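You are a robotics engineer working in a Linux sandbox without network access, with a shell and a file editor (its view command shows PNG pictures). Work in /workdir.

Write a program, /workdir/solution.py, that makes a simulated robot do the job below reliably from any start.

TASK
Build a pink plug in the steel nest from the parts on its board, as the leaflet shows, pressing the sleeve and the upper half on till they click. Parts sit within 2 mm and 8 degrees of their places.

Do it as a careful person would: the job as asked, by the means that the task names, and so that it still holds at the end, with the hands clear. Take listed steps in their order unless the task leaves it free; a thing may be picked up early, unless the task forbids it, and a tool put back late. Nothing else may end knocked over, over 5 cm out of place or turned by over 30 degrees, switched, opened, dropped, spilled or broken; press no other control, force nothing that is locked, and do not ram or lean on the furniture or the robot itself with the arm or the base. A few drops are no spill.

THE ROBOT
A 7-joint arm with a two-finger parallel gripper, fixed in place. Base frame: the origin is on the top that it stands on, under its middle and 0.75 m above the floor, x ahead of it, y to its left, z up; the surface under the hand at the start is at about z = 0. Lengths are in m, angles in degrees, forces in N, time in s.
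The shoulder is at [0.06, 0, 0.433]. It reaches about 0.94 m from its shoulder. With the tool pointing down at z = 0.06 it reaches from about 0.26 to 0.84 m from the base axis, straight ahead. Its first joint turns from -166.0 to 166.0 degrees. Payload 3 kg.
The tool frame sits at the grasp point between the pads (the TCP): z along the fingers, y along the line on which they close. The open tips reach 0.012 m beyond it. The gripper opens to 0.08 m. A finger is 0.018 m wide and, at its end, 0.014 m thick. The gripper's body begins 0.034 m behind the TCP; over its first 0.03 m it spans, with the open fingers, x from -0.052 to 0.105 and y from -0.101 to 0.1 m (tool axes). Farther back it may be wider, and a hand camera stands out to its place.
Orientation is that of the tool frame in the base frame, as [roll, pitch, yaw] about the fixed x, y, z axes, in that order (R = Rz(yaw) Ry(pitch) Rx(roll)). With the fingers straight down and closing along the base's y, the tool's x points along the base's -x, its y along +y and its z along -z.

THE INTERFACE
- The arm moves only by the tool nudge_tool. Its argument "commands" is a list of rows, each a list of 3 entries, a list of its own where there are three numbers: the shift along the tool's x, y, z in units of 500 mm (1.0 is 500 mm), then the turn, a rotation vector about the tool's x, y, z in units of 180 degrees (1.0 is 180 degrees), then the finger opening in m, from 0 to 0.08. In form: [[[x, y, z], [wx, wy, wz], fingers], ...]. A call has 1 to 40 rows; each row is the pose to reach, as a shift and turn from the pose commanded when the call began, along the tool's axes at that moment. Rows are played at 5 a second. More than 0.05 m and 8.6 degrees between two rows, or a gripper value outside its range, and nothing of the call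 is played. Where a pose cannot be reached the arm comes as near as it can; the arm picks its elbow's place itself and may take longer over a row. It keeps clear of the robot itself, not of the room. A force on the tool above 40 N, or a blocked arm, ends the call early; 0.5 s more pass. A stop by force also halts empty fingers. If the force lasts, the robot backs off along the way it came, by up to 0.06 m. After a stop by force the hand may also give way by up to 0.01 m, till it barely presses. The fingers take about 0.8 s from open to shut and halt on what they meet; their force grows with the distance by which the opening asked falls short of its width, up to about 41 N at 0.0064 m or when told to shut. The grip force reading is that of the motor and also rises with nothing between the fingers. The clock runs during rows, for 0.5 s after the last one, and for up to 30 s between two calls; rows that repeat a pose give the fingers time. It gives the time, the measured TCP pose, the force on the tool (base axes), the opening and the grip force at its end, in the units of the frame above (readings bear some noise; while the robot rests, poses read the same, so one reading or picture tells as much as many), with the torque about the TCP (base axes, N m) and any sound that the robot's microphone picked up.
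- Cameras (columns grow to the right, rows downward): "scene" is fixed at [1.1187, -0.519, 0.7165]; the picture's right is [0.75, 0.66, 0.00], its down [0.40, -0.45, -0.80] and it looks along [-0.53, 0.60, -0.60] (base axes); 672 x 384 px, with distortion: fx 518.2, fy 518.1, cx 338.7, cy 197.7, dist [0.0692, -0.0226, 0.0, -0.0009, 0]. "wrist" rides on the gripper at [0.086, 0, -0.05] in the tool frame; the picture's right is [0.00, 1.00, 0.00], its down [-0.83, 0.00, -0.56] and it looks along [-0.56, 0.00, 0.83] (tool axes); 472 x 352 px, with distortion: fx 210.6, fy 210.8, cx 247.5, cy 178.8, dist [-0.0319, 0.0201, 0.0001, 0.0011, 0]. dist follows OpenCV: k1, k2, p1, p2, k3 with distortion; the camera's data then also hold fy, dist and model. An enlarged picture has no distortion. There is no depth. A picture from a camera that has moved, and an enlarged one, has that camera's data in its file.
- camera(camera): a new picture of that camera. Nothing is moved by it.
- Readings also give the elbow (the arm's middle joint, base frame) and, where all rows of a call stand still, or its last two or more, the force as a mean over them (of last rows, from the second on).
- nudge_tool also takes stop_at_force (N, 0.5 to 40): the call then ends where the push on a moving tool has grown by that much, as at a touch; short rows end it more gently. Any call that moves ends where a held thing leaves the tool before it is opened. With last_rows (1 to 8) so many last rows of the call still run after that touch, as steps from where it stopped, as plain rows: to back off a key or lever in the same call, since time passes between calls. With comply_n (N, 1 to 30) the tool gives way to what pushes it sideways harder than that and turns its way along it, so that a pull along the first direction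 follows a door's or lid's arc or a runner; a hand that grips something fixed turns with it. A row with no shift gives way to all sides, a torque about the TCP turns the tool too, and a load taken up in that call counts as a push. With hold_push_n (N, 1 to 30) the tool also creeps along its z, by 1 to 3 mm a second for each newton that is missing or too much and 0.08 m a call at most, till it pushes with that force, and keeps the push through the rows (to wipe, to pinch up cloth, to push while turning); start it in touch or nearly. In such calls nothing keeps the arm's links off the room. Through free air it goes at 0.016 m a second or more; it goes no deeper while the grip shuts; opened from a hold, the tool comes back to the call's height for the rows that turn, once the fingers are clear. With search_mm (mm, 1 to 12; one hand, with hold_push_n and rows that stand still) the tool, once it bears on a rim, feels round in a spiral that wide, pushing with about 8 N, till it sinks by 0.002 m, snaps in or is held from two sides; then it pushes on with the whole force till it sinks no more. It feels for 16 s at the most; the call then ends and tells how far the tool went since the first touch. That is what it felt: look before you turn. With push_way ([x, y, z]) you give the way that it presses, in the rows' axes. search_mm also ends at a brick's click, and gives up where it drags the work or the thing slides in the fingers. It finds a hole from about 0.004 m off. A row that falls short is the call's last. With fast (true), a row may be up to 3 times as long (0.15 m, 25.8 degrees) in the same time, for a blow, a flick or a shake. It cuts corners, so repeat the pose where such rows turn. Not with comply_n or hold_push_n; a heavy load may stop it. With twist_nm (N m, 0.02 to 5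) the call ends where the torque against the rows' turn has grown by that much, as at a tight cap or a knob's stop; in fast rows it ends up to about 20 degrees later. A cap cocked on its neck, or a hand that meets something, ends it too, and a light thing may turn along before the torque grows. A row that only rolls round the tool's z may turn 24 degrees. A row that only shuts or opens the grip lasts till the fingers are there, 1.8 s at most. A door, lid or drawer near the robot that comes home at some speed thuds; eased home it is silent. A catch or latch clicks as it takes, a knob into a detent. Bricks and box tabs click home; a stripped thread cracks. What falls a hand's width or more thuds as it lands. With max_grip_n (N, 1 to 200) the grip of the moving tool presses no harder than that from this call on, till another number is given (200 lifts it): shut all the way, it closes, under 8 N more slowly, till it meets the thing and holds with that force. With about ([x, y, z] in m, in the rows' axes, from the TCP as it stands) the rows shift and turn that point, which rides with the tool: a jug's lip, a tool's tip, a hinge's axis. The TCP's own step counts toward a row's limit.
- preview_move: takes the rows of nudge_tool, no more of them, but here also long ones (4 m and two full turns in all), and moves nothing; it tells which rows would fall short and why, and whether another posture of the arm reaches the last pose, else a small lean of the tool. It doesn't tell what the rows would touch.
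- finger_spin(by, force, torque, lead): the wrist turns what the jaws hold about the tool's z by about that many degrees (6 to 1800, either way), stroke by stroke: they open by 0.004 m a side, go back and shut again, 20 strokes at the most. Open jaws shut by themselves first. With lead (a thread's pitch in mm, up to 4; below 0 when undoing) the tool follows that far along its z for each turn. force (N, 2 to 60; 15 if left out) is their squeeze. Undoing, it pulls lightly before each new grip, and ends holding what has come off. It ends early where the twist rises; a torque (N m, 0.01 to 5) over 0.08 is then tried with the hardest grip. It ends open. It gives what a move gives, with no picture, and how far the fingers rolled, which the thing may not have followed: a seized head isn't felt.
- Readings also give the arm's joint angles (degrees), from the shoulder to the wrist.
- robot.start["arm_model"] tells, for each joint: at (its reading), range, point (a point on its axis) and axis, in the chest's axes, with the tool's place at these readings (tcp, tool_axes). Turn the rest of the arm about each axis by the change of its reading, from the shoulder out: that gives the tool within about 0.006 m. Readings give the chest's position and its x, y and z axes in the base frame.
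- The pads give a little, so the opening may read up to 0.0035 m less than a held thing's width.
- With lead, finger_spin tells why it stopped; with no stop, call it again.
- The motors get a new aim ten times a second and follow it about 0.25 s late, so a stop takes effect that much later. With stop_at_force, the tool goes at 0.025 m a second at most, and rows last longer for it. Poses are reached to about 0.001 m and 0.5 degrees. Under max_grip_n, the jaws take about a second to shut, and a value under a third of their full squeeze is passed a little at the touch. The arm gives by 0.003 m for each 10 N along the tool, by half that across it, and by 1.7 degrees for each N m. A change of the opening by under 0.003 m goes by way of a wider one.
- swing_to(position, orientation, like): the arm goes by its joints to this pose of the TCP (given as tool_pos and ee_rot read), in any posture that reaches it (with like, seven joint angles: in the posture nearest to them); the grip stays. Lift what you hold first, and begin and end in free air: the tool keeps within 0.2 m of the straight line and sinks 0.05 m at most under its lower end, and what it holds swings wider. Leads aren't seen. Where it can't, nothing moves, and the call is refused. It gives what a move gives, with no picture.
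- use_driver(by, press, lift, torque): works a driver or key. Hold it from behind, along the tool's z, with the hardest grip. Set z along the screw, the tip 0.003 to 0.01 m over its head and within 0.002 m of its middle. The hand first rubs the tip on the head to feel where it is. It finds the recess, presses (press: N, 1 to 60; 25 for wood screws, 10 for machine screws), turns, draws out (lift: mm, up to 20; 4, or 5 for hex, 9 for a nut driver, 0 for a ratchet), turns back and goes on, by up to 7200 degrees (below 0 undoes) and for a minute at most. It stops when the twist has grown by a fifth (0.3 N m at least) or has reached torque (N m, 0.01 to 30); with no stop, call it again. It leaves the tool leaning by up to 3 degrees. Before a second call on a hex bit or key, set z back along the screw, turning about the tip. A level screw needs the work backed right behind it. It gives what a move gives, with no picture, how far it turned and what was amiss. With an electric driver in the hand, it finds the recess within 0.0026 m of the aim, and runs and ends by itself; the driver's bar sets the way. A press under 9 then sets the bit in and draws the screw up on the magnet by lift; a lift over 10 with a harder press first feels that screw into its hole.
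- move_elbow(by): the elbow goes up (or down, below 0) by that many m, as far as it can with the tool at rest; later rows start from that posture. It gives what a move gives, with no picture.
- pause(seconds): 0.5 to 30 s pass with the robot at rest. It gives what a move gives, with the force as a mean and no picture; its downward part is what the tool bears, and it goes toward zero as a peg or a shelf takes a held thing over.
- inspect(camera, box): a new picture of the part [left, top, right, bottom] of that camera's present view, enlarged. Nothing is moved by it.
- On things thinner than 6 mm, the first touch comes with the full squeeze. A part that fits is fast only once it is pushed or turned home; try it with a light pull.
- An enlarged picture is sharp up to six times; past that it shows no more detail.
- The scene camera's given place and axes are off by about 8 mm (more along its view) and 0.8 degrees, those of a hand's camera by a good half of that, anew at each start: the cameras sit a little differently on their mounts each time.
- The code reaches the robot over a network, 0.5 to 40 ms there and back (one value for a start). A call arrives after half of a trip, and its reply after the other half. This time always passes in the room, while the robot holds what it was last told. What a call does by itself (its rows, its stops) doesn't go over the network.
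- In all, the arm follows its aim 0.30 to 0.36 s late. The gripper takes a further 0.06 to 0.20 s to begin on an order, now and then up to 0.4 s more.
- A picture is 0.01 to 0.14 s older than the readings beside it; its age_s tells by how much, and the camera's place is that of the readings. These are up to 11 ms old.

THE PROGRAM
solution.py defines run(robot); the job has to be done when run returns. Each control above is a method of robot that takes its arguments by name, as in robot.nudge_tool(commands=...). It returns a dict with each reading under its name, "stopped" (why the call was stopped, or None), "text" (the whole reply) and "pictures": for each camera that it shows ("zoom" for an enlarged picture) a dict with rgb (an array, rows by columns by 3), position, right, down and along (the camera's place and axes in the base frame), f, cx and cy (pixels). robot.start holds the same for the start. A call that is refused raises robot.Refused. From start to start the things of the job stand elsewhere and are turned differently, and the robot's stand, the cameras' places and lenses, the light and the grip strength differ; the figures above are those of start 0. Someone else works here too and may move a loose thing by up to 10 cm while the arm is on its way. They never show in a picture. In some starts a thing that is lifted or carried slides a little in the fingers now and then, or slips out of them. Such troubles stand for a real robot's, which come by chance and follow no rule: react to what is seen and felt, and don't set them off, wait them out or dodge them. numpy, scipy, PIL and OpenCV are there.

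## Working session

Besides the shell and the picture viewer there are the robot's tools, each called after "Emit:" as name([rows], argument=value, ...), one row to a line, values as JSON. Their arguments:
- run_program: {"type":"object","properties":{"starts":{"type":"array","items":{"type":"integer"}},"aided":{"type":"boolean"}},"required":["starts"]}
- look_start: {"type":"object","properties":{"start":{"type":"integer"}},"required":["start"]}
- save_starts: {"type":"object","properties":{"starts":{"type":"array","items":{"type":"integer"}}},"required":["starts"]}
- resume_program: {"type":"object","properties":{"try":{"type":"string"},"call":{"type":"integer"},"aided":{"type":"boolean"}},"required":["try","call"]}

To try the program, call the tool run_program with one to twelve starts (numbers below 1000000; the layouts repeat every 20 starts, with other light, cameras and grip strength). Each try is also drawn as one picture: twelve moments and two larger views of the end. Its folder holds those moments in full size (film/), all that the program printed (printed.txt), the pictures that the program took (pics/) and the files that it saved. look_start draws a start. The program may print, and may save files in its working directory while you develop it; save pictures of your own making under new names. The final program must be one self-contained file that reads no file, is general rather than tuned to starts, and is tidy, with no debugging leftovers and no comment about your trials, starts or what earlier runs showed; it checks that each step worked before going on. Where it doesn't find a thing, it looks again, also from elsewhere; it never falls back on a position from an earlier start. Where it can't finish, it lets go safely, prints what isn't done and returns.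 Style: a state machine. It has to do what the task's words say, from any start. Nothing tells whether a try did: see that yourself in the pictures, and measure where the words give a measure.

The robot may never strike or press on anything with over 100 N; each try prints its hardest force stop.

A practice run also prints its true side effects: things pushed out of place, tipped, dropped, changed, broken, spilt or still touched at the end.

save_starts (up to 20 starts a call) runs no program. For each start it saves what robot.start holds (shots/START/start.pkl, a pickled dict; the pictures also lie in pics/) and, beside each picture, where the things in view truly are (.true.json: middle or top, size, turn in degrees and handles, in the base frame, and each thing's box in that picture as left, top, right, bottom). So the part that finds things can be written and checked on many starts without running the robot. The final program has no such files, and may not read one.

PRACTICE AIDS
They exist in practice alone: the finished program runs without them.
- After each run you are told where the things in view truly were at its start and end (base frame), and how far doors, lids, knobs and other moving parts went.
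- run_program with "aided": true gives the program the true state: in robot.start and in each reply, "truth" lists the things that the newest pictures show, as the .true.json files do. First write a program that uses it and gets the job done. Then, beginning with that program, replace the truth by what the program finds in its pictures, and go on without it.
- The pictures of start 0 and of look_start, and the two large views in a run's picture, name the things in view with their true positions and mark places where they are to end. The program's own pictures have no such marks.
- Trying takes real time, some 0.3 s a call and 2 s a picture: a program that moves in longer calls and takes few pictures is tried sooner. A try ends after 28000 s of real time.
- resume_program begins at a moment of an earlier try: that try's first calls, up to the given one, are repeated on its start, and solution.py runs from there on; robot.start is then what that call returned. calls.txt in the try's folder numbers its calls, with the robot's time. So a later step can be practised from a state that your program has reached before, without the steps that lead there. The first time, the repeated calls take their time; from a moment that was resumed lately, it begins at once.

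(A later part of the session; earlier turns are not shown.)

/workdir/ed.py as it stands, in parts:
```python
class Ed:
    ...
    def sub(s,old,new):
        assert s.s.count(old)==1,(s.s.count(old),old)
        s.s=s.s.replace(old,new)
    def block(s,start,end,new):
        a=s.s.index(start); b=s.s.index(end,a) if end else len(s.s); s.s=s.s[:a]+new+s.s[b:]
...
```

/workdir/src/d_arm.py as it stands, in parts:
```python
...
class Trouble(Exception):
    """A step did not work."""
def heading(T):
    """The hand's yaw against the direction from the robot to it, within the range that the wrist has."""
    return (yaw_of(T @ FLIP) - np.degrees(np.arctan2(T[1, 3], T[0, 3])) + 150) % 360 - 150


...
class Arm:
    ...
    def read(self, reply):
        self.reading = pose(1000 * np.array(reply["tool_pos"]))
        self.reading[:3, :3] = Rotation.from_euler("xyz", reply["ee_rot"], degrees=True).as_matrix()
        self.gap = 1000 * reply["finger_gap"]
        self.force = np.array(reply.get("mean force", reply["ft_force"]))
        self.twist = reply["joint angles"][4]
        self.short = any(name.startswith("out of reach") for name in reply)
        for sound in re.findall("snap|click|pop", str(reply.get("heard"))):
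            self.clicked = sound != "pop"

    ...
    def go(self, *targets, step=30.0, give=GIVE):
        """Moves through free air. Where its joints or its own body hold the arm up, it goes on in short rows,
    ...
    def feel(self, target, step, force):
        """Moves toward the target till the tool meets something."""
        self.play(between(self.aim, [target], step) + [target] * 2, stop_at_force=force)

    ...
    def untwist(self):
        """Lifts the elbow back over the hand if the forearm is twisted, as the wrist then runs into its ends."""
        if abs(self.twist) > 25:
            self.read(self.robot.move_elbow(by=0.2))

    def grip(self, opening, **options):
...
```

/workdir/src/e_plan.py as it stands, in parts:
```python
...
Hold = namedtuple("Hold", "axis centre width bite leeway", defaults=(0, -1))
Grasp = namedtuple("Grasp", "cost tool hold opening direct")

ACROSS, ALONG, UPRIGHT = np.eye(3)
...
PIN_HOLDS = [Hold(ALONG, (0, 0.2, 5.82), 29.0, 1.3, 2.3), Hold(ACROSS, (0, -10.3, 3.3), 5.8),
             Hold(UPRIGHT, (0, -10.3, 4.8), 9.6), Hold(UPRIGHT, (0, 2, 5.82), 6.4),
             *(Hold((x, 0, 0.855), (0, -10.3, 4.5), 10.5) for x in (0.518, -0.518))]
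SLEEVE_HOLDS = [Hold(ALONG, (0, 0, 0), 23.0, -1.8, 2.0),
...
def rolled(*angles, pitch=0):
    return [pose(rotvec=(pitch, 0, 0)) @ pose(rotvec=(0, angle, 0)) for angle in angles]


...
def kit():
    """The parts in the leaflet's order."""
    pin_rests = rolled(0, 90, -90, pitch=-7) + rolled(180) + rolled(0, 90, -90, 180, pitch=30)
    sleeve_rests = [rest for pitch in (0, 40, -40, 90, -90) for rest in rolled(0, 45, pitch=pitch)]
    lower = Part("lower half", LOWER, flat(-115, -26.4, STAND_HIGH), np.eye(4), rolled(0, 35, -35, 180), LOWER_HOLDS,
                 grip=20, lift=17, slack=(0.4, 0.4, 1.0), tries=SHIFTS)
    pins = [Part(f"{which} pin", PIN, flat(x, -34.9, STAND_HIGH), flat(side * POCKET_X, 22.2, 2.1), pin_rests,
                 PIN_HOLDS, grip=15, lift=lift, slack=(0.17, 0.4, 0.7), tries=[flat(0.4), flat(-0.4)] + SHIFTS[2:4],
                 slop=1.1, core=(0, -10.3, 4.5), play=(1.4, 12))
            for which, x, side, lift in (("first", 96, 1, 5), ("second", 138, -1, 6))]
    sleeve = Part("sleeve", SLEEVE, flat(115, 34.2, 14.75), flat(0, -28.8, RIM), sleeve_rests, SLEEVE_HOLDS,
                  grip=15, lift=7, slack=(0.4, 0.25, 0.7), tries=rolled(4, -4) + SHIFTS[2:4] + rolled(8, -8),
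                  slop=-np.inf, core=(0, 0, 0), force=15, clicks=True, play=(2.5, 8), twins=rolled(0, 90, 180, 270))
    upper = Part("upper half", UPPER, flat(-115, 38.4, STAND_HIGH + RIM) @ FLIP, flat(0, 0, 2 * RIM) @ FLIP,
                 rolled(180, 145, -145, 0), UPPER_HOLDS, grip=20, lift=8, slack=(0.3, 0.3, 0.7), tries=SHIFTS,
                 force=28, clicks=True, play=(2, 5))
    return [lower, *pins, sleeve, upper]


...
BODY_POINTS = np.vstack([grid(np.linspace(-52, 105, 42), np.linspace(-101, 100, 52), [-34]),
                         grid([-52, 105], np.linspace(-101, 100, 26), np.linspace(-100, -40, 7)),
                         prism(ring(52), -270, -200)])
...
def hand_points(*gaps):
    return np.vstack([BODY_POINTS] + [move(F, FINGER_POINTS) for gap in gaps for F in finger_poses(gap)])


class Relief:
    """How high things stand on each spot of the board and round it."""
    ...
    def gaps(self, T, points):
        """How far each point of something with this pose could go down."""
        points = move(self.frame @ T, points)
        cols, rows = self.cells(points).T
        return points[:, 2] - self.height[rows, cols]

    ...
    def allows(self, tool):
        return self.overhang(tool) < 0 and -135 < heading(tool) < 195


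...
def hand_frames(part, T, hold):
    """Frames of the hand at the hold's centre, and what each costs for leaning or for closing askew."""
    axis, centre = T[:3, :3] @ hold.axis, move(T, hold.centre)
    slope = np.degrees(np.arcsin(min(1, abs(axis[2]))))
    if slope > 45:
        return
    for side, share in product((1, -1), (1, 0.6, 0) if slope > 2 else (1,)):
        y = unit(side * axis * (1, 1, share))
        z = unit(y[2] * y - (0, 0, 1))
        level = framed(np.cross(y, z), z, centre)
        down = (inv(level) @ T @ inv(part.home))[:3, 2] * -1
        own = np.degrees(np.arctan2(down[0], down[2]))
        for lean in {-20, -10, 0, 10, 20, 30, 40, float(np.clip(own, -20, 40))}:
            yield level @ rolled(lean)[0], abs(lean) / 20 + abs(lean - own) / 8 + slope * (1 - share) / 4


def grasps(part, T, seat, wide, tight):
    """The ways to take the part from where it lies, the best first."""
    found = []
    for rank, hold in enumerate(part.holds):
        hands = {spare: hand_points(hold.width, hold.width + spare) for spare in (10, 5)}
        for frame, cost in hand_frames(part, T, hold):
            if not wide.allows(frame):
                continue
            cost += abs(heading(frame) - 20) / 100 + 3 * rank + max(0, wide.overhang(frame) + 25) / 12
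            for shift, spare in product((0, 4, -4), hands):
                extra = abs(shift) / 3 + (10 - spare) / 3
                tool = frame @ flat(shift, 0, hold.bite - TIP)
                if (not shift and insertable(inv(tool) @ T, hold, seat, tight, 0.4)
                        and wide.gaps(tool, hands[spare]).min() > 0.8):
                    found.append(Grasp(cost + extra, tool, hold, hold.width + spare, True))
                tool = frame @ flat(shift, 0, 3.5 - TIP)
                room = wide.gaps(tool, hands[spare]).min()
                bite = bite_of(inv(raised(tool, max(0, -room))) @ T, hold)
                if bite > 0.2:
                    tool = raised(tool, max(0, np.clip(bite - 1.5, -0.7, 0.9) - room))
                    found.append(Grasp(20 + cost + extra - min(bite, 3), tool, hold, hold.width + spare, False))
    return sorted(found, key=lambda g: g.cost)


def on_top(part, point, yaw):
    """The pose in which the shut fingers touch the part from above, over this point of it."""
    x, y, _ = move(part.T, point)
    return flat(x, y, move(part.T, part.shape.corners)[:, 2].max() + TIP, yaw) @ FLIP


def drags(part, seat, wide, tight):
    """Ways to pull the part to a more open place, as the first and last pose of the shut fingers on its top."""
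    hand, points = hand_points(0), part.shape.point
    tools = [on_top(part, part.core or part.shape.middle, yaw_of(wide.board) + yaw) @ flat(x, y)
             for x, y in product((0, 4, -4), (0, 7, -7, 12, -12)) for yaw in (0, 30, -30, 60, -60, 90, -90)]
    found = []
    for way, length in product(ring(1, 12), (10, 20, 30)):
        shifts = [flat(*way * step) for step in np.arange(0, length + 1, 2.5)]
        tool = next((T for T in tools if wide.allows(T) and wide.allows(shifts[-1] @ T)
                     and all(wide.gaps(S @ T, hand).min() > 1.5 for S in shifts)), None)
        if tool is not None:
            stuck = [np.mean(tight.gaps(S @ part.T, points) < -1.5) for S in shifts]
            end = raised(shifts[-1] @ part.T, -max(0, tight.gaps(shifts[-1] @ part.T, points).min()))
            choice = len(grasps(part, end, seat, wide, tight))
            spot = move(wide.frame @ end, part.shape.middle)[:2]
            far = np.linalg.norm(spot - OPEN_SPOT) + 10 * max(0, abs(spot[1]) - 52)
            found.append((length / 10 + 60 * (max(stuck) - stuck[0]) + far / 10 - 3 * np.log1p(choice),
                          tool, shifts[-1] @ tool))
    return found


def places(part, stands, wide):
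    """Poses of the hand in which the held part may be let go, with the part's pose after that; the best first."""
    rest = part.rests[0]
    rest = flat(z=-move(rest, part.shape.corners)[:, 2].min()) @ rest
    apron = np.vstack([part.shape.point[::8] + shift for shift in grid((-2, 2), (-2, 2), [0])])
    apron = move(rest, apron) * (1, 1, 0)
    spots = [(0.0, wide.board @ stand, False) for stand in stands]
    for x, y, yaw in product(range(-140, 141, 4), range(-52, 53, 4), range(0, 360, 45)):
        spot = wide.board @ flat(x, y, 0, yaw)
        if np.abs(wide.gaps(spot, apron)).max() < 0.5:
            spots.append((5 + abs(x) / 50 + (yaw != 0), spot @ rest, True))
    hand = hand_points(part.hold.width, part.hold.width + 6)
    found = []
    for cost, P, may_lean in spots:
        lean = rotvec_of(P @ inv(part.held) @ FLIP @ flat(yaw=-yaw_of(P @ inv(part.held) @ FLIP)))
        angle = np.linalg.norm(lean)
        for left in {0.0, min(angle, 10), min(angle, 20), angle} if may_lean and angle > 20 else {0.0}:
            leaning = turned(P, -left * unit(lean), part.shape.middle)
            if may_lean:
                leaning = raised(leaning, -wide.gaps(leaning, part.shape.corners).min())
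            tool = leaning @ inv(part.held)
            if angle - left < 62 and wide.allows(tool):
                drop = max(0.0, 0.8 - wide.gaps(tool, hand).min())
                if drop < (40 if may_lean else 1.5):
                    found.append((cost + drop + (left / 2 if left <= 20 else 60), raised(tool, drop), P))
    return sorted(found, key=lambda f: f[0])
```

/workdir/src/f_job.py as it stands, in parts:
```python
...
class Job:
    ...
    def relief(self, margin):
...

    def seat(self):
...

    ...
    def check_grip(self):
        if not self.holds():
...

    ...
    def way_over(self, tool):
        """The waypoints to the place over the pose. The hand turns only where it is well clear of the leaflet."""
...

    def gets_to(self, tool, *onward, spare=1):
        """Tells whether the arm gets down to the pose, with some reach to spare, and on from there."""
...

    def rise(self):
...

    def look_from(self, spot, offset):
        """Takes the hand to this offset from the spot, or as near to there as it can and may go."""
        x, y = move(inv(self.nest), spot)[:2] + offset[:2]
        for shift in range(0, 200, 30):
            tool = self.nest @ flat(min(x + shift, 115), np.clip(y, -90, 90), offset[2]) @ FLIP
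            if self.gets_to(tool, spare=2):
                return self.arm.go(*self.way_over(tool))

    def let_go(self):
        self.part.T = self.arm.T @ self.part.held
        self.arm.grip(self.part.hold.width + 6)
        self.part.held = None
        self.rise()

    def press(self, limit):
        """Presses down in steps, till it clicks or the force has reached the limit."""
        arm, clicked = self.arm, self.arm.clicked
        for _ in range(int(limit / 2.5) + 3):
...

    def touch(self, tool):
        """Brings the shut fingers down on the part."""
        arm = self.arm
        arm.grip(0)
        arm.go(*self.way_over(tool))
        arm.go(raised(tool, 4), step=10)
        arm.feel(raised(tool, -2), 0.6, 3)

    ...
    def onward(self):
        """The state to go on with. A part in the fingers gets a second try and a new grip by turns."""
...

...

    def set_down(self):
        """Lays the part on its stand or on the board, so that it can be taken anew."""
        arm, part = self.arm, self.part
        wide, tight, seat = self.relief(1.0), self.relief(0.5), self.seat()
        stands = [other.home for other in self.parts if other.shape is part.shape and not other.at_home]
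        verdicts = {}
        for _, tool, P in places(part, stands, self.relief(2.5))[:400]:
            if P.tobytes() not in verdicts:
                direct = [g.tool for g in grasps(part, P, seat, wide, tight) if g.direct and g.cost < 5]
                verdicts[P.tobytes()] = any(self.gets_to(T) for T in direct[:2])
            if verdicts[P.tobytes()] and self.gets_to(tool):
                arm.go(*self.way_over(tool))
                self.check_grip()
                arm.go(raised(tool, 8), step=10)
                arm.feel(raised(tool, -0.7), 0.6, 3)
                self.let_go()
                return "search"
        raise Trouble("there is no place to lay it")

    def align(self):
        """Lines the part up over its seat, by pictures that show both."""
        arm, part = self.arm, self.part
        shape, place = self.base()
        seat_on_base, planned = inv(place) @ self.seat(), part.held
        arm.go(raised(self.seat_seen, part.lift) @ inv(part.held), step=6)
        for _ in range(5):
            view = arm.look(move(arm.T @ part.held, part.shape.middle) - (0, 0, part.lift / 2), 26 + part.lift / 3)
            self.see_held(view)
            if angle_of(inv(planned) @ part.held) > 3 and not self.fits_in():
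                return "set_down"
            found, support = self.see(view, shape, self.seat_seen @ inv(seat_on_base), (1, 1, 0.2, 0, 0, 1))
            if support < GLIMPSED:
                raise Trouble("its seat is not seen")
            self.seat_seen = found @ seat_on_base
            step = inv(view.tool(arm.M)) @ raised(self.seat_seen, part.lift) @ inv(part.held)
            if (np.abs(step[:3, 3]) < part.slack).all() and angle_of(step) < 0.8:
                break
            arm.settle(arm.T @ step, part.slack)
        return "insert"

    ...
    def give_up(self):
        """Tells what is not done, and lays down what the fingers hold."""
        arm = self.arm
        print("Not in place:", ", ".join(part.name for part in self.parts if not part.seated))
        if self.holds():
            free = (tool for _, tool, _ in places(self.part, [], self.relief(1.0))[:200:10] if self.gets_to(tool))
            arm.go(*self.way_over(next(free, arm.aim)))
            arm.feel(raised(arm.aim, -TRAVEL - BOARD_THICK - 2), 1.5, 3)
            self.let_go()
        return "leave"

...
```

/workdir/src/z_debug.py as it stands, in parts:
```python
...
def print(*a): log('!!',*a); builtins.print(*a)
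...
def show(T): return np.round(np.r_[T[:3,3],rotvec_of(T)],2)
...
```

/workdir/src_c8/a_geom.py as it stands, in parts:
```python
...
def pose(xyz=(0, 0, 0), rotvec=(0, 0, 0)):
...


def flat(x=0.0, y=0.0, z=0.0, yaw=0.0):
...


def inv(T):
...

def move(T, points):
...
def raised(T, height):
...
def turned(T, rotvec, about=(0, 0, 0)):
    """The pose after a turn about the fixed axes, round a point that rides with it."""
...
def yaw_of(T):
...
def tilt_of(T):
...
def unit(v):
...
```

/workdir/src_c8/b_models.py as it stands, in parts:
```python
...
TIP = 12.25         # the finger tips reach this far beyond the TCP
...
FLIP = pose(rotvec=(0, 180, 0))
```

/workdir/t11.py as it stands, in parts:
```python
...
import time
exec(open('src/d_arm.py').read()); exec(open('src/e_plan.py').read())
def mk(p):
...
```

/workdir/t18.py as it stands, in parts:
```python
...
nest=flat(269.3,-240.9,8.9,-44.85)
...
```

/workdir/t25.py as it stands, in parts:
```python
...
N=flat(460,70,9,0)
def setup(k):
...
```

View /tmp/m.png

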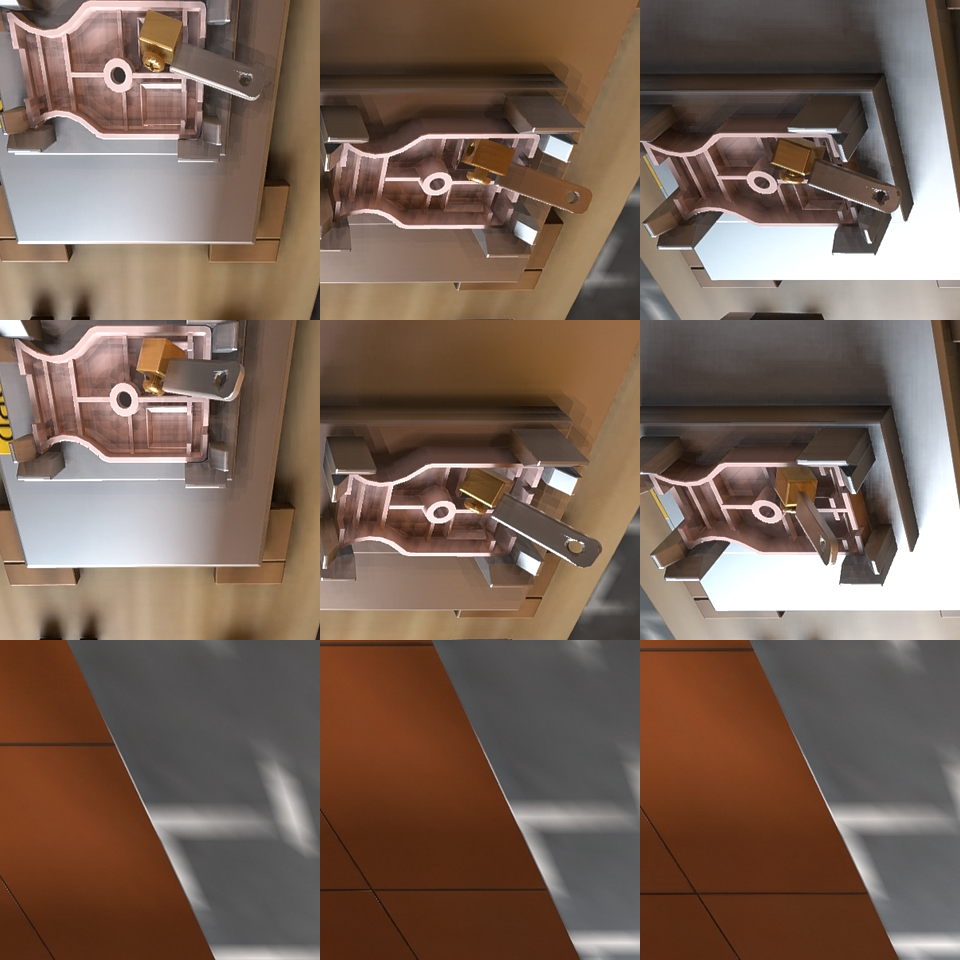

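```bash
cd /workdir && python3 - <<'E'
from ed import Ed
with Ed('src/e_plan.py') as e:
    e.sub('Grasp = namedtuple("Grasp", "cost tool hold opening direct")','Grasp = namedtuple("Grasp", "cost tool hold opening direct fall", defaults=(0,))')
    e.sub('''Hold(UPRIGHT, (0, -10.3, 4.8), 9.6), Hold(UPRIGHT, (0, 2, 5.82), 6.4),
''','''Hold(UPRIGHT, (0, -10.3, 4.8), 9.6), Hold(UPRIGHT, (0, 2, 5.82), 6.4), Hold(UPRIGHT, (0, 11, 5.82), 6.4),
             Hold(ACROSS, (0, 11, 5.82), 1.3),
''')
    e.sub('''rolled(180) + rolled(0, 90, -90, 180, pitch=30)
''','''rolled(180)
    pin_rests += [rest for pitch in (25, 55) for rest in rolled(0, 90, -90, 180, pitch=pitch)]
''')
    e.sub("for lean in {-20, -10, 0, 10, 20, 30, 40, float","for lean in {*range(-30, 51, 10), float")
    e.sub('''def grasps(part''','''def eased(part, T, held, most):
    """The part's pose, tipped by up to so many degrees so that the hand that holds it leans less."""
    tool = T @ inv(held)
    lean = min(most, tilt_of(tool @ FLIP)) * unit(np.cross((0, 0, 1), tool[:3, 2]))
    return turned(T, lean, part.shape.middle)


def fall(part, held):
    """How far the held part has to fall if it is let go so that it comes to its right rest."""
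    T = eased(part, part.rests[0], held, 20)
    return max(0.0, move(T, part.shape.corners)[:, 2].min() - move(T @ inv(held), BODY_POINTS)[:, 2].min())


def grasps(part''')
    e.sub('''                    found.append(Grasp(20 + cost + extra - min(bite, 3), tool, hold, hold.width + spare, False))
''','''                    drop = fall(part, inv(tool) @ T)
                    extra += 20 - min(bite, 3) + min(drop, 30) / 2
                    found.append(Grasp(cost + extra, tool, hold, hold.width + spare, False, drop))
''')
    e.block('''def on_top(''','''    found = []
    for way, length''','''def on_top(part, point, yaw):
    """The pose in which the shut fingers touch the part from above, over this point of it."""
    x, y, _ = move(part.T, point)
    return flat(x, y, move(part.T, part.shape.corners)[:, 2].max() + TIP, yaw) @ FLIP


def drags(part, seat, wide, tight):
    """Ways to pull the part to a more open place, as the first and last pose of the shut fingers on its top."""
    hand, points, own = hand_points(0), part.shape.point, Relief(wide.board, [(part.shape, part.T)], 0)
    tools = [on_top(part, point, yaw_of(wide.board) + yaw) @ flat(x, y)
             for point in (part.core or part.shape.middle, part.shape.middle + (0, 7, 0))
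             for x, y in product((0, 4, -4), (0, 7, -7, 12, -12)) for yaw in (0, 30, -30, 60, -60, 90, -90)]
    tools = [raised(T, -own.gaps(T, hand).min()) for T in tools if wide.allows(T)]
''')
    e.sub('''(T for T in tools if wide.allows(T) and wide.allows(shifts[-1] @ T)
                     and all(wide.gaps(S @ T, hand).min() > 1.5 for S in shifts)), None)''','''(T for T in tools if all(wide.gaps(S @ T, hand).min() > 1.5 for S in shifts)
                     and wide.allows(shifts[-1] @ T)), None)''')
    e.block('def places(',None,'''def free_spots(shape, rest, relief, ys, yaws):
    """Poses in which the shape lies on the bare board, and what each costs for being out of the way."""
    rest = flat(z=-move(rest, shape.corners)[:, 2].min()) @ rest
    apron = move(rest, shape.point[::4]) * (1, 1, 0)
    spots = [(abs(x) / 50 + (yaw != 0), relief.board @ flat(x, y, 0, yaw))
             for x, y, yaw in product(range(-140, 141, 10), ys, yaws)]
    return [(cost, spot @ rest) for cost, spot in spots if np.abs(relief.gaps(spot, apron)).max() < 0.5]


def places(part, stands, seat, roomy, wide, tight):
    """Poses of the hand in which the held part may be let go, each with the best poses to take it anew; the best
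    first. A part that cannot be righted goes along the board's edge, where the hand has the most room to lean."""
    right, hand = part.rests[0], hand_points(part.hold.width, part.hold.width + 6)
    as_held = min((right @ roll for roll in rolled(0, 90, -90, 180)), key=lambda T: tilt_of(T @ inv(part.held) @ FLIP))
    found = []
    for P in (roomy.board @ stand for stand in stands):
        drop = max(0.0, 0.8 - roomy.gaps(P @ inv(part.held), hand).min())
        if drop < 1.5:
            found.append((drop, raised(P @ inv(part.held), drop), P, True))
    for base, rest, ys, yaws in ((5, right, range(-60, 61, 10), range(0, 360, 45)), (60, as_held, (-60, 60), (90, -90))):
        tips = (0, 10, 20) if tilt_of(rest @ inv(part.held) @ FLIP) > 20 else (0,)
        for (cost, P), tip in product(free_spots(part.shape, rest, roomy, ys, yaws), tips):
            T = eased(part, P, part.held, tip)
            tool = raised(T, -roomy.gaps(T, part.shape.corners).min()) @ inv(part.held)
            drop = max(0.0, 0.8 - roomy.gaps(tool, hand).min())
            if drop < 25:
                found.append((base + cost + drop + tip / 2, raised(tool, drop), P, rest is right))
    for _, tool, P, righted in sorted(found, key=score_of):
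        if tilt_of(tool @ FLIP) < 62 and roomy.allows(tool):
            anew = [g for g in grasps(part, P, seat, wide, tight) if (g.direct and g.cost < 5 if righted else g.fall < 15)]
            yield tool, [g.tool for g in anew[:2]]
''')
with Ed('src/d_arm.py') as e:
    e.sub('''        self.twist = reply["joint angles"][4]
''','''        self.joints = reply["joint angles"]
''')
    e.sub('''        if abs(self.twist) > 25:
            self.read(self.robot.move_elbow(by=0.2))
''','''        if abs(self.joints[4]) > 25:
            self.read(self.robot.move_elbow(by=0.2))

    def unwind(self):
        """Swings the wrist back from its overturned posture, in which it cannot bend far."""
        orientation = Rotation.from_matrix(self.reading[:3, :3]).as_euler("xyz", degrees=True)
        self.read(self.robot.swing_to(position=list(self.reading[:3, 3] / 1000), orientation=list(orientation),
                                      like=[*self.joints[:4], 0, -self.joints[5], -heading(self.reading)]))
        self.aim, self.doubt = self.T, 10.0
''')
with Ed('src/f_job.py') as e:
    e.sub('''                return self.arm.go(*self.way_over(tool))
''','''                self.arm.go(*self.way_over(tool))
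                return self.arm.untwist()
''')
    e.block('    def set_down(','    def align(','''    def set_down(self):
        """Lays the part on its stand or on the board, so that it can be taken anew."""
        arm, part = self.arm, self.part
        for tool, anew in self.places():
            if any(self.gets_to(T) for T in anew) and self.gets_to(tool):
                arm.go(*self.way_over(tool))
                self.check_grip()
                arm.go(raised(tool, 8), step=10)
                arm.feel(raised(tool, -0.7), 0.6, 3)
                self.let_go()
                return "search"
        raise Trouble("there is no place to lay it")

''')
    e.sub('''    def touch(self''','''    def places(self):
        stands = [other.home for other in self.parts if other.shape is self.part.shape and not other.at_home]
        return places(self.part, stands, self.seat(), self.relief(3.0), self.relief(1.0), self.relief(0.5))

    def touch(self''')
    e.sub('''            free = (tool for _, tool, _ in places(self.part, [], self.relief(1.0))[:200:10] if self.gets_to(tool))
''','''            free = (tool for tool, _ in self.places() if self.gets_to(tool))
''')
    e.sub('''        self.rise()
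        return self.onward() if''','''        self.rise()
        if abs(arm.joints[4]) > 90:
            self.look_from(self.nest[:3, 3], (0, 0, 110))
            arm.unwind()
        return self.onward() if''')
E
cat > t28.py <<'E'
exec(open('t25.py').read().split("if __name__")[0])
def chain(name,k,xyz,rv):
    parts,p,things=setup(k); T=N@pose(xyz,rv); seat=parts[0].T@p.seat
    R={m:Relief(N,things,m) for m in (0,.3,.5,1,3)}
    print(name)
    for it in range(4):
        t0=time.process_time(); p.T=T
        G=grasps(p,T,seat,R[1],R[.5]) or grasps(p,T,seat,R[.3],R[.5])
        if not G:
            D=sorted(drags(p,seat,R[1],R[0]),key=score_of)
            if not D: print('  stuck'); return
            T=D[0][2]@inv(D[0][1])@T; T=raised(T,-max(0,R[0].gaps(T,p.shape.point).min()))
            print('  drag',show(inv(N)@D[0][1]@FLIP),'->',show(inv(N)@T),round(time.process_time()-t0,1)); continue
        g=G[0]; print('  grasp',round(g.cost,1),g.hold.width,g.hold.centre,g.direct,round(g.fall),show(inv(N)@g.tool@FLIP))
        if g.direct: return
        p.held,p.hold=inv(g.tool)@T,g.hold
        for n,(tool,anew) in enumerate(places(p,[parts[j].home for j in (1,2)[:k]] if k<3 else [p.home],seat,R[3],R[1],R[.5])):
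            if anew: break
        else: print('  no place'); return
        T=tool@p.held; print('  place',n,'tool',show(inv(N)@tool@FLIP),'part',show(inv(N)@T),round(time.process_time()-t0,1))
        rest=min((p.rests[0]@r for r in rolled(0,90,-90,180)),key=lambda r:tilt_of(T@inv(r)))
        T=flat(*T[:3,3],yaw_of(T@inv(rest)))@rest; T=raised(T,-R[0].gaps(T,p.shape.point).min())
if __name__=='__main__':
    chain('41',1,(69.9,-12.9,2.1),(-30.5,87,20.9))
    chain('62',1,(13.2,14.4,32.7),(10,-86.7,-19.7))
    chain('55',2,(102.1,-17.5,-1.13),(-7.57,0.26,-0.11))
    chain('56',1,(-6.84,21.16,29.01),(18.83,60.72,-8.91))
    chain('57',2,(77.96,-18.47,2.11),(-71.17,65.24,63.85))
    chain('57b',2,(67.32,51.76,2.12),(-14.78,90.54,5.28))
E
OMP_NUM_THREADS=1 python3 t28.py
```

```text
41
  drag [ 79.3 -19.1  18.7   0.   -0.    0. ] -> [ 69.9   7.1   2.1 -30.5  87.   20.9] 2.8
  grasp 51.3 9.6 (0, -10.3, 4.8) False 86 [ 78.9   2.5  13.7  -6.4  -8.4 -56.9]
  place 2 tool [-138.5  -64.7   14.3  -17.5   -0.  -179.2] part [-130.   -60.     2.4   65.8   74.4  -74.4] 1.4
  grasp 31.4 29.0 (0, 0.2, 5.82) False 0 [-129.8  -70.    12.1   39.    39.   -83.7]
  place 1 tool [-87.3  60.2  15.   -2.1 -19.6   9.4] part [-81.6  60.    2.3  -6.4  20.    1.2] 1.2
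  grasp 0.4 29.0 (0, 0.2, 5.82) True 0 [-81.6  62.3  15.8  -7.   -0.    0. ]
62
  grasp 47.2 6.4 (0, 11, 5.82) False 79 [ 9.  25.3 47.4  1.6  1.4 84.3]
  place 0 tool [ -15.6  -66.1   14.2   40.2    2.  -175.1] part [  0.  -60.    5.8  65.8 -74.4  74.4] 1.2
  grasp 31.4 29.0 (0, 0.2, 5.82) False 0 [ -0.2 -70.   12.1  39.   39.  -83.7]
  place 9 tool [-87.3 -60.2  15.    2.1 -19.6  -9.4] part [-81.6 -60.    2.3  31.  -10.  175.8] 2.0
  grasp 0.2 29.0 (0, 0.2, 5.82) True 0 [-81.6 -62.3  15.8   7.   -0.   -0. ]
55
  drag [102.1  -2.7  20.9   0.   -0.    0. ] -> [87.1  8.5 -1.1 -7.6  0.3 -0.1] 2.0
  grasp 21.2 29.0 (0, 0.2, 5.82) False 0 [83.2 10.1 14.6 -4.6  0.3 -0.1]
  place 0 tool [ 92.  -35.3  25.8   3.    0.    0. ] part [ 96.  -34.9  10.   -0.    0.   -0. ] 0.4
  grasp 0.2 29.0 (0, 0.2, 5.82) True 0 [ 96.  -32.7  27.9  -7.   -0.    0. ]
56
  grasp 50.7 6.4 (0, 11, 5.82) False 66 [  0.3  34.2  43.8 -14.7  -9.8  67.3]
  place 0 tool [ 16.7 -67.4  14.6   5.2  10.3  -1.7] part [  0.  -60.    4.4  66.9  64.4 -70.3] 1.1
  grasp 31.4 29.0 (0, 0.2, 5.82) False 0 [  0.2 -70.   12.1  39.   39.  -83.7]
  place 1 tool [-87.3  60.2  15.   -2.1 -19.6   9.4] part [-81.6  60.    2.3  -6.4  20.    1.2] 1.1
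  grasp 0.4 29.0 (0, 0.2, 5.82) True 0 [-81.6  62.3  15.8  -7.   -0.    0. ]
57
  grasp 54.1 6.4 (0, 2, 5.82) False 85 [ 76.1 -12.6  12.7   0.1  -0.   -1.2]
  place 0 tool [   2.1  -65.8   13.1   -1.3   -0.  -180. ] part [  0.  -60.    2.6  65.8  74.4 -74.4] 1.0
  grasp 31.4 29.0 (0, 0.2, 5.82) False 0 [  0.2 -70.   12.1  39.   39.  -83.7]
  place 1 tool [-87.3  60.2  15.   -2.1 -19.6   9.4] part [-81.6  60.    2.3  -6.4  20.    1.2] 1.1
  grasp 0.4 29.0 (0, 0.2, 5.82) True 0 [-81.6  62.3  15.8  -7.   -0.    0. ]
57b
  grasp 47.7 29.0 (0, 0.2, 5.82) False 91 [73.  53.2 11.6  0.  -0.  12.8]
  place 0 tool [  0.4 -65.5  13.8  -2.2  -0.4 -89.8] part [  0.  -60.    4.2  65.8  74.4 -74.4] 1.0
  grasp 31.4 29.0 (0, 0.2, 5.82) False 0 [  0.2 -70.   12.1  39.   39.  -83.7]
  place 1 tool [-87.3  60.2  15.   -2.1 -19.6   9.4] part [-81.6  60.    2.3  -6.4  20.    1.2] 1.2
  grasp 0.4 29.0 (0, 0.2, 5.82) True 0 [-81.6  62.3  15.8  -7.   -0.    0. ]
```

```bash
cd /workdir && wc -l src/*.py && cat src/a_geom.py src/b_models.py
```

```text
   148 src/a_geom.py
   111 src/b_models.py
   308 src/c_fit.py
   169 src/d_arm.py
   264 src/e_plan.py
   580 src/f_job.py
    90 src/old_d_arm.py
    13 src/x_board.py
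    49 src/x_drop.py
     7 src/x_elbow.py
   189 src/x_exp.py
     6 src/x_look.py
     2 src/x_off.py
    43 src/x_probe.py
    17 src/x_reach.py
    17 src/x_short.py
    37 src/x_sleeve.py
    18 src/x_slip.py
    30 src/x_small.py
    13 src/x_stuck.py
   181 src/x_under.py
    75 src/z_debug.py
  2367 total
import re
from collections import namedtuple
from dataclasses import dataclass
from itertools import product
from operator import itemgetter

import cv2
import numpy as np
from scipy.spatial import ConvexHull
from scipy.spatial.transform import Rotation

# ---------------------------------------------------------------- poses (mm, degrees)


def pose(xyz=(0, 0, 0), rotvec=(0, 0, 0)):
    T = np.eye(4)
    T[:3, :3] = Rotation.from_rotvec(np.array(rotvec, float), degrees=True).as_matrix()
    T[:3, 3] = xyz
    return T


def flat(x=0.0, y=0.0, z=0.0, yaw=0.0):
    return pose((x, y, z), (0, 0, yaw))


def inv(T):
    return np.linalg.inv(T)


def move(T, points):
    return np.asarray(points, float) @ T[:3, :3].T + T[:3, 3]


def raised(T, height):
    return pose((0, 0, height)) @ T


def turned(T, rotvec, about=(0, 0, 0)):
    """The pose after a turn about the fixed axes, round a point that rides with it."""
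    centre = move(T, about)
    return pose(centre, rotvec) @ pose(-centre) @ T


def framed(x, z, origin):
    """The pose with these x and z axes."""
    T = pose(origin)
    T[:3, :3] = np.c_[x, np.cross(z, x), z]
    return T


def rotvec_of(T):
    return Rotation.from_matrix(T[:3, :3]).as_rotvec(degrees=True)


def angle_of(T):
    return np.linalg.norm(rotvec_of(T))


def alike(T, other, distance, angle):
    step = inv(T) @ other
    return np.linalg.norm(step[:3, 3]) <= distance and angle_of(step) <= angle


def yaw_of(T):
    return np.degrees(np.arctan2(T[1, 0] - T[0, 1], T[0, 0] + T[1, 1]))


def tilt_of(T):
    return np.degrees(np.arccos(np.clip(T[2, 2], -1, 1)))


def unit(v):
    return v / np.maximum(np.linalg.norm(v, axis=-1, keepdims=True), 1e-12)


# ---------------------------------------------------------------- shapes made of convex pieces


class Shape:
    """A union of convex pieces, with points sampled along its outer edges."""

    def __init__(self, pieces, spacing=0.7):
        self.pieces = [np.array(p, float) for p in pieces]
        hulls = [ConvexHull(p) for p in self.pieces]
        planes = [np.unique(h.equations.round(6), axis=0) for h in hulls]
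        self.first = np.cumsum([0] + [len(p) for p in planes[:-1]])
        self.planes = np.vstack(planes)
        self.corners = np.vstack(self.pieces)
        self.middle = (self.corners.min(0) + self.corners.max(0)) / 2
        rows = []
        for hull in hulls:
            for i, near in enumerate(hull.neighbors):
                for k, j in enumerate(near):
                    n1, n2 = hull.equations[i, :3], hull.equations[j, :3]
                    if j > i and n1 @ n2 < 0.9999:
                        a, b = hull.points[np.delete(hull.simplices[i], k)]
                        count = int(round(np.linalg.norm(b - a) / spacing))
                        rows += [np.r_[a + (b - a) * (s + 0.5) / count, unit(b - a), n1, n2]
                                 for s in range(count)]
        p, d, n1, n2 = np.split(np.array(rows), 4, axis=1)
        over1 = unit(n2 - n1 * np.sum(n1 * n2, 1, keepdims=True))
        over2 = unit(n1 - n2 * np.sum(n1 * n2, 1, keepdims=True))
        seam = self.contains(p + 0.1 * over1 - 0.001 * n1) | self.contains(p + 0.1 * over2 - 0.001 * n2)
        self.point, self.along, self.n1, self.n2 = (v[~seam] for v in (p, d, n1, n2))
        self.sharp = np.sum(self.n1 * self.n2, 1) < 0.6

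    def distance(self, points):
        """A lower bound of the points' distance from the shape, negative inside it."""
        side = points @ self.planes[:, :3].T + self.planes[:, 3]
        return np.maximum.reduceat(side, self.first, axis=1).min(1)

    def contains(self, points):
        return self.distance(points) < 0

    def hides(self, eye, points, grow=-0.05):
        """Tells for each point whether the shape lies between it and the eye."""
        start = self.planes[:, :3] @ eye + self.planes[:, 3] - grow
        rate = (points - eye) @ self.planes[:, :3].T
        rate[rate == 0] = 1e-9
        cross = -start / rate
        enter = np.maximum.reduceat(np.where(rate < 0, cross, 0), self.first, axis=1)
        leave = np.minimum.reduceat(np.where(rate > 0, cross, 1), self.first, axis=1)
        return (enter < leave).any(1)

    def edges_seen_from(self, eye):
        """Indices of the edge points on the outline or on a crease."""
        sight = unit(eye - self.point)
        f1, f2 = np.sum(sight * self.n1, 1), np.sum(sight * self.n2, 1)
        index = np.flatnonzero(((f1 > 0) != (f2 > 0)) | (self.sharp & (f1 > 0)))
        return index[~self.hides(eye, self.point[index])]


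def box(x0, x1, y0, y1, z0, z1):
    return [(x, y, z) for x in (x0, x1) for y in (y0, y1) for z in (z0, z1)]


def prism(corners, z0, z1):
    return [(x, y, z) for x, y in corners for z in (z0, z1)]


def ring(radius, count=24):
    angle = np.arange(count) * 2 * np.pi / count
    return radius * np.c_[np.cos(angle), np.sin(angle)]


def mirrored(pieces):
    return [np.array(p) * (s, 1, 1) for p in pieces for s in (1, -1)]

# ---------------------------------------------------------------- the kit and the hand
# Every part has y along the plug, from the cord to the blades, and z up as it lies in the open lower half.

RIM, FLOOR = 7.92, 1.0     # height of a plug half, and of its floor
POCKET_X = 6.32     # the pins lie this far to either side
NEST_FLOOR, POST_TOP = 21.75, 35.5
BOARD_THICK, STAND_HIGH = 9.0, 10.0
TIP = 12.25         # the finger tips reach this far beyond the TCP


def half_pieces():
    """What both plug halves have: floor, walls with blade slots and cord notch, and the screw boss."""
    outer = np.array([(12.3, 21.35), (13.3, 20.9), (13.66, 19.9), (13.66, -3.2), (13.2, -4.8), (10.1, -8.4),
                      (8.76, -11.2), (8.43, -14.15), (9.02, -16.6), (10.35, -19.0), (11.62, -20.25), (11.62, -21.35)])
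    inner = np.array([(12.03, 20.12), (12.35, 19.98), (12.43, 19.65), (12.43, -3.03), (12.1, -4.2), (9.05, -7.73),
                      (7.56, -10.86), (7.18, -14.23), (7.87, -17.05), (9.36, -19.74), (9.55, -19.95), (9.7, -20.12)])
    spans = [slice(i, i + 2) for i in range(len(outer) - 1)]
    walls = [prism([*outer[s], *inner[s]], FLOOR, RIM) for s in spans]
    walls += [prism([(7.26, 21.35), (7.26, 20.12), outer[0], inner[0]], FLOOR, RIM),
              prism([(4.93, -21.35), (4.93, -20.12), outer[-1], inner[-1]], FLOOR, RIM)]
    floor = [[(side * x, y, z) for edge, z in ((outer, FLOOR), (inner, 0)) for x, y in edge[s] for side in (1, -1)]
             for s in spans]
    return mirrored(walls) + floor + [
        box(-5.38, 5.38, 20.12, 21.35, FLOOR, RIM), box(-8, 8, 20.12, 21.35, FLOOR, 4.7),
        box(-6, 6, -21.35, -20.12, FLOOR, 4.55), prism(ring(3.44) + (0, 1.53), FLOOR, RIM),
        prism(ring(1.7, 12) + (0, 1.53), RIM, RIM + 0.02)]


def pocket_pieces():
    """The ribs and the two chamfered pin pockets of the lower half."""
    cheeks = [[(POCKET_X + side * x, y, z) for x, z in ((3.4, FLOOR), (3.4, 3.3), (4.63, 4.67), (4.63, FLOOR))
               for y in (6.42, 16.2)] for side in (1, -1)]
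    back = [(POCKET_X + x, y, z) for y, z in ((7.6, FLOOR), (7.6, 3.3), (6.42, 4.67), (6.42, FLOOR)) for x in (-4.63, 4.63)]
    return mirrored(cheeks + [back, box(9.45, 12.5, 16.2, 17.4, FLOOR, 7.04)]) + [
        box(-0.52, 0.52, -9.6, 20.12, FLOOR, 7.35), box(-3.19, 3.19, 16.2, 17.4, FLOOR, 7.04),
        box(-12.5, 12.5, 16.2, 17.4, FLOOR, 4.72), box(-8.2, 8.2, -10.95, -9.8, FLOOR, 5.2)]


def pin_pieces():
    blade = [(-6.34, 2.62), (-6.34, 9.02), (12.89, 9.02), (14.14, 8.5), (14.66, 7.25), (14.66, 4.39), (14.14, 3.14),
             (12.89, 2.62)]
    screw = (0, -10.25)
    return [box(-2.9, 2.9, -14.3, -6.34, 0, 6.55), [(x, y, z) for x in (-0.63, 0.63) for y, z in blade],
            prism(ring(2.55, 16) + screw, 8.0, 9.0) + prism(ring(1.55, 16) + screw, 9.0, 9.65),
            prism(ring(1.27, 12) + screw, 6.55, 8.0),
            [(x, 10.6 + y, 5.82 + z) for x in (-0.65, 0.65) for y, z in ring(1.3, 10)]]


def sleeve_pieces():
    def lathed(*profile):
        return [(x, y, z) for y, radius in profile for x, z in ring(radius)]
    return [lathed((-11.5, 3.84), (-5.5, 4.88), (5.5, 4.88), (6.4, 4.2)), lathed((6.4, 3.06), (9.8, 3.06)),
            box(-4.43, 4.43, 9.8, 11.5, -4.43, 4.43), lathed((-11.52, 2.75), (-11.5, 2.75))]


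def nest_pieces():
    def post(inside, outside):
        return [(inside, NEST_FLOOR), (inside, 31.3), (outside - 0.93 * np.sign(outside), POST_TOP),
                (outside, POST_TOP), (outside, NEST_FLOOR)]
    posts = [[(x, y, z) for x, z in post(14.26, 18.12) for y in (13.98, 24.25)],
             [(x, y, z) for y, z in post(20.36, 24.25) for x in (9.59, 14.26)],
             [(x, y, z) for x, z in post(12.13, 16.02) for y in (-27.34, -19.05)],
             [(x, y, z) for y, z in post(-23.38, -27.34) for x in (7.61, 12.13)]]
    plate = box(-51.9, 51.9, -41.85, 41.85, 0, 12.3) + box(-50.45, 50.45, -40.4, 40.4, 12.3, 13.77)
    return [plate, box(-19.74, 19.74, -31.74, 27.75, 13.77, NEST_FLOOR), *TAG.pieces] + mirrored(posts)


def board_pieces():
    """The board with the nest's cleats and the parts' stands, in the nest's frame."""
    cleats = [box(x0, x1, side * y0, side * 52, 0, 8.2) for side in (1, -1)
              for x0, x1, y0 in ((52.5, 62, 27), (33, 52.5, 42.5))]
    pins = [box(x - 2.5, x + 2.5, y0, y1, 0, top) for x in (96, 138)
            for y0, y1, top in ((-49.8, -40.3, STAND_HIGH), (-32.2, -24.5, 12.6))]
    cradle = [box(111.3, 118.7, 22.9, 46.6, 0, STAND_HIGH)] + [box(x, x + 1, 27, 38.6, 9, 12.3) for x in (110.2, 118.8)]
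    halves = [box(-122.6, -107.3, -41.9, -8.3, 0, STAND_HIGH), box(-125.6, -104.3, 18.3, 61.8, 0, STAND_HIGH)]
    return [box(-160, 160, -75, 75, -BOARD_THICK, 0)] + mirrored(cleats) + pins + cradle + halves


def finger_pieces():
    """One finger, with its grooved pad's face at y = 0."""
    tip = [(8.8, 7.9), (7.55, 10.95), (4.5, TIP)]
    lower = [(x, 0, z) for x, z in tip + [(8.8, 5.83), (2.13, 5.83), (2.13, TIP)]]
    lower += [(x, 1.46, z) for x, z in tip + [(0, TIP), (0, 3.62), (8.8, 3.62)]]
    upper = [(x, 0, z) for x in (2.13, 8.8) for z in (-5.15, 1.41)] + [(x, 1.46, z) for x in (0, 8.8) for z in (-5.15, 3.62)]
    section = [(side * x, z) for x, z in tip + [(8.8, -5.15)] for side in (1, -1)]
    stem = [(side * x, y + out, z) for x, out, z in ((8.86, 0, -5.15), (10.43, 10.0, -22.6))
            for side in (1, -1) for y in (7.68, 15.34)]
    return mirrored([lower, upper]) + [[(x, y, z) for x, z in section for y in (1.46, 14.34)], stem]


def finger_poses(gap):
    return [flat(0, side * gap / 2, 0, 90 - 90 * side) for side in (1, -1)]


def facing_camera(point):
    """The plane through a point of the tool frame that faces the hand camera."""
    sight = unit(MOUNT[:3, 3] - point)
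    return framed(unit(np.cross((0, 1, 0), sight)), sight, point)


TAG = Shape([box(-13.95, 13.95, -41.4, -32.9, 13.77, 13.9)])    # the yellow label on the nest
LOWER = Shape(half_pieces() + pocket_pieces())
UPPER = Shape(half_pieces() + [prism(ring(2.75, 16) + (0, 1.53), -0.02, 0)])
PIN = Shape(pin_pieces(), 0.5)
SLEEVE = Shape(sleeve_pieces(), 0.5)
NEST = Shape(nest_pieces(), 1.0)
BOARD = Shape(board_pieces(), 2.0)
FINGER = Shape(finger_pieces())
MOUNT = pose((86.2, 0, -50.6), (0, -34.22, 0)) @ flat(yaw=90)    # the hand camera in the tool frame
FLIP = pose(rotvec=(0, 180, 0))
```

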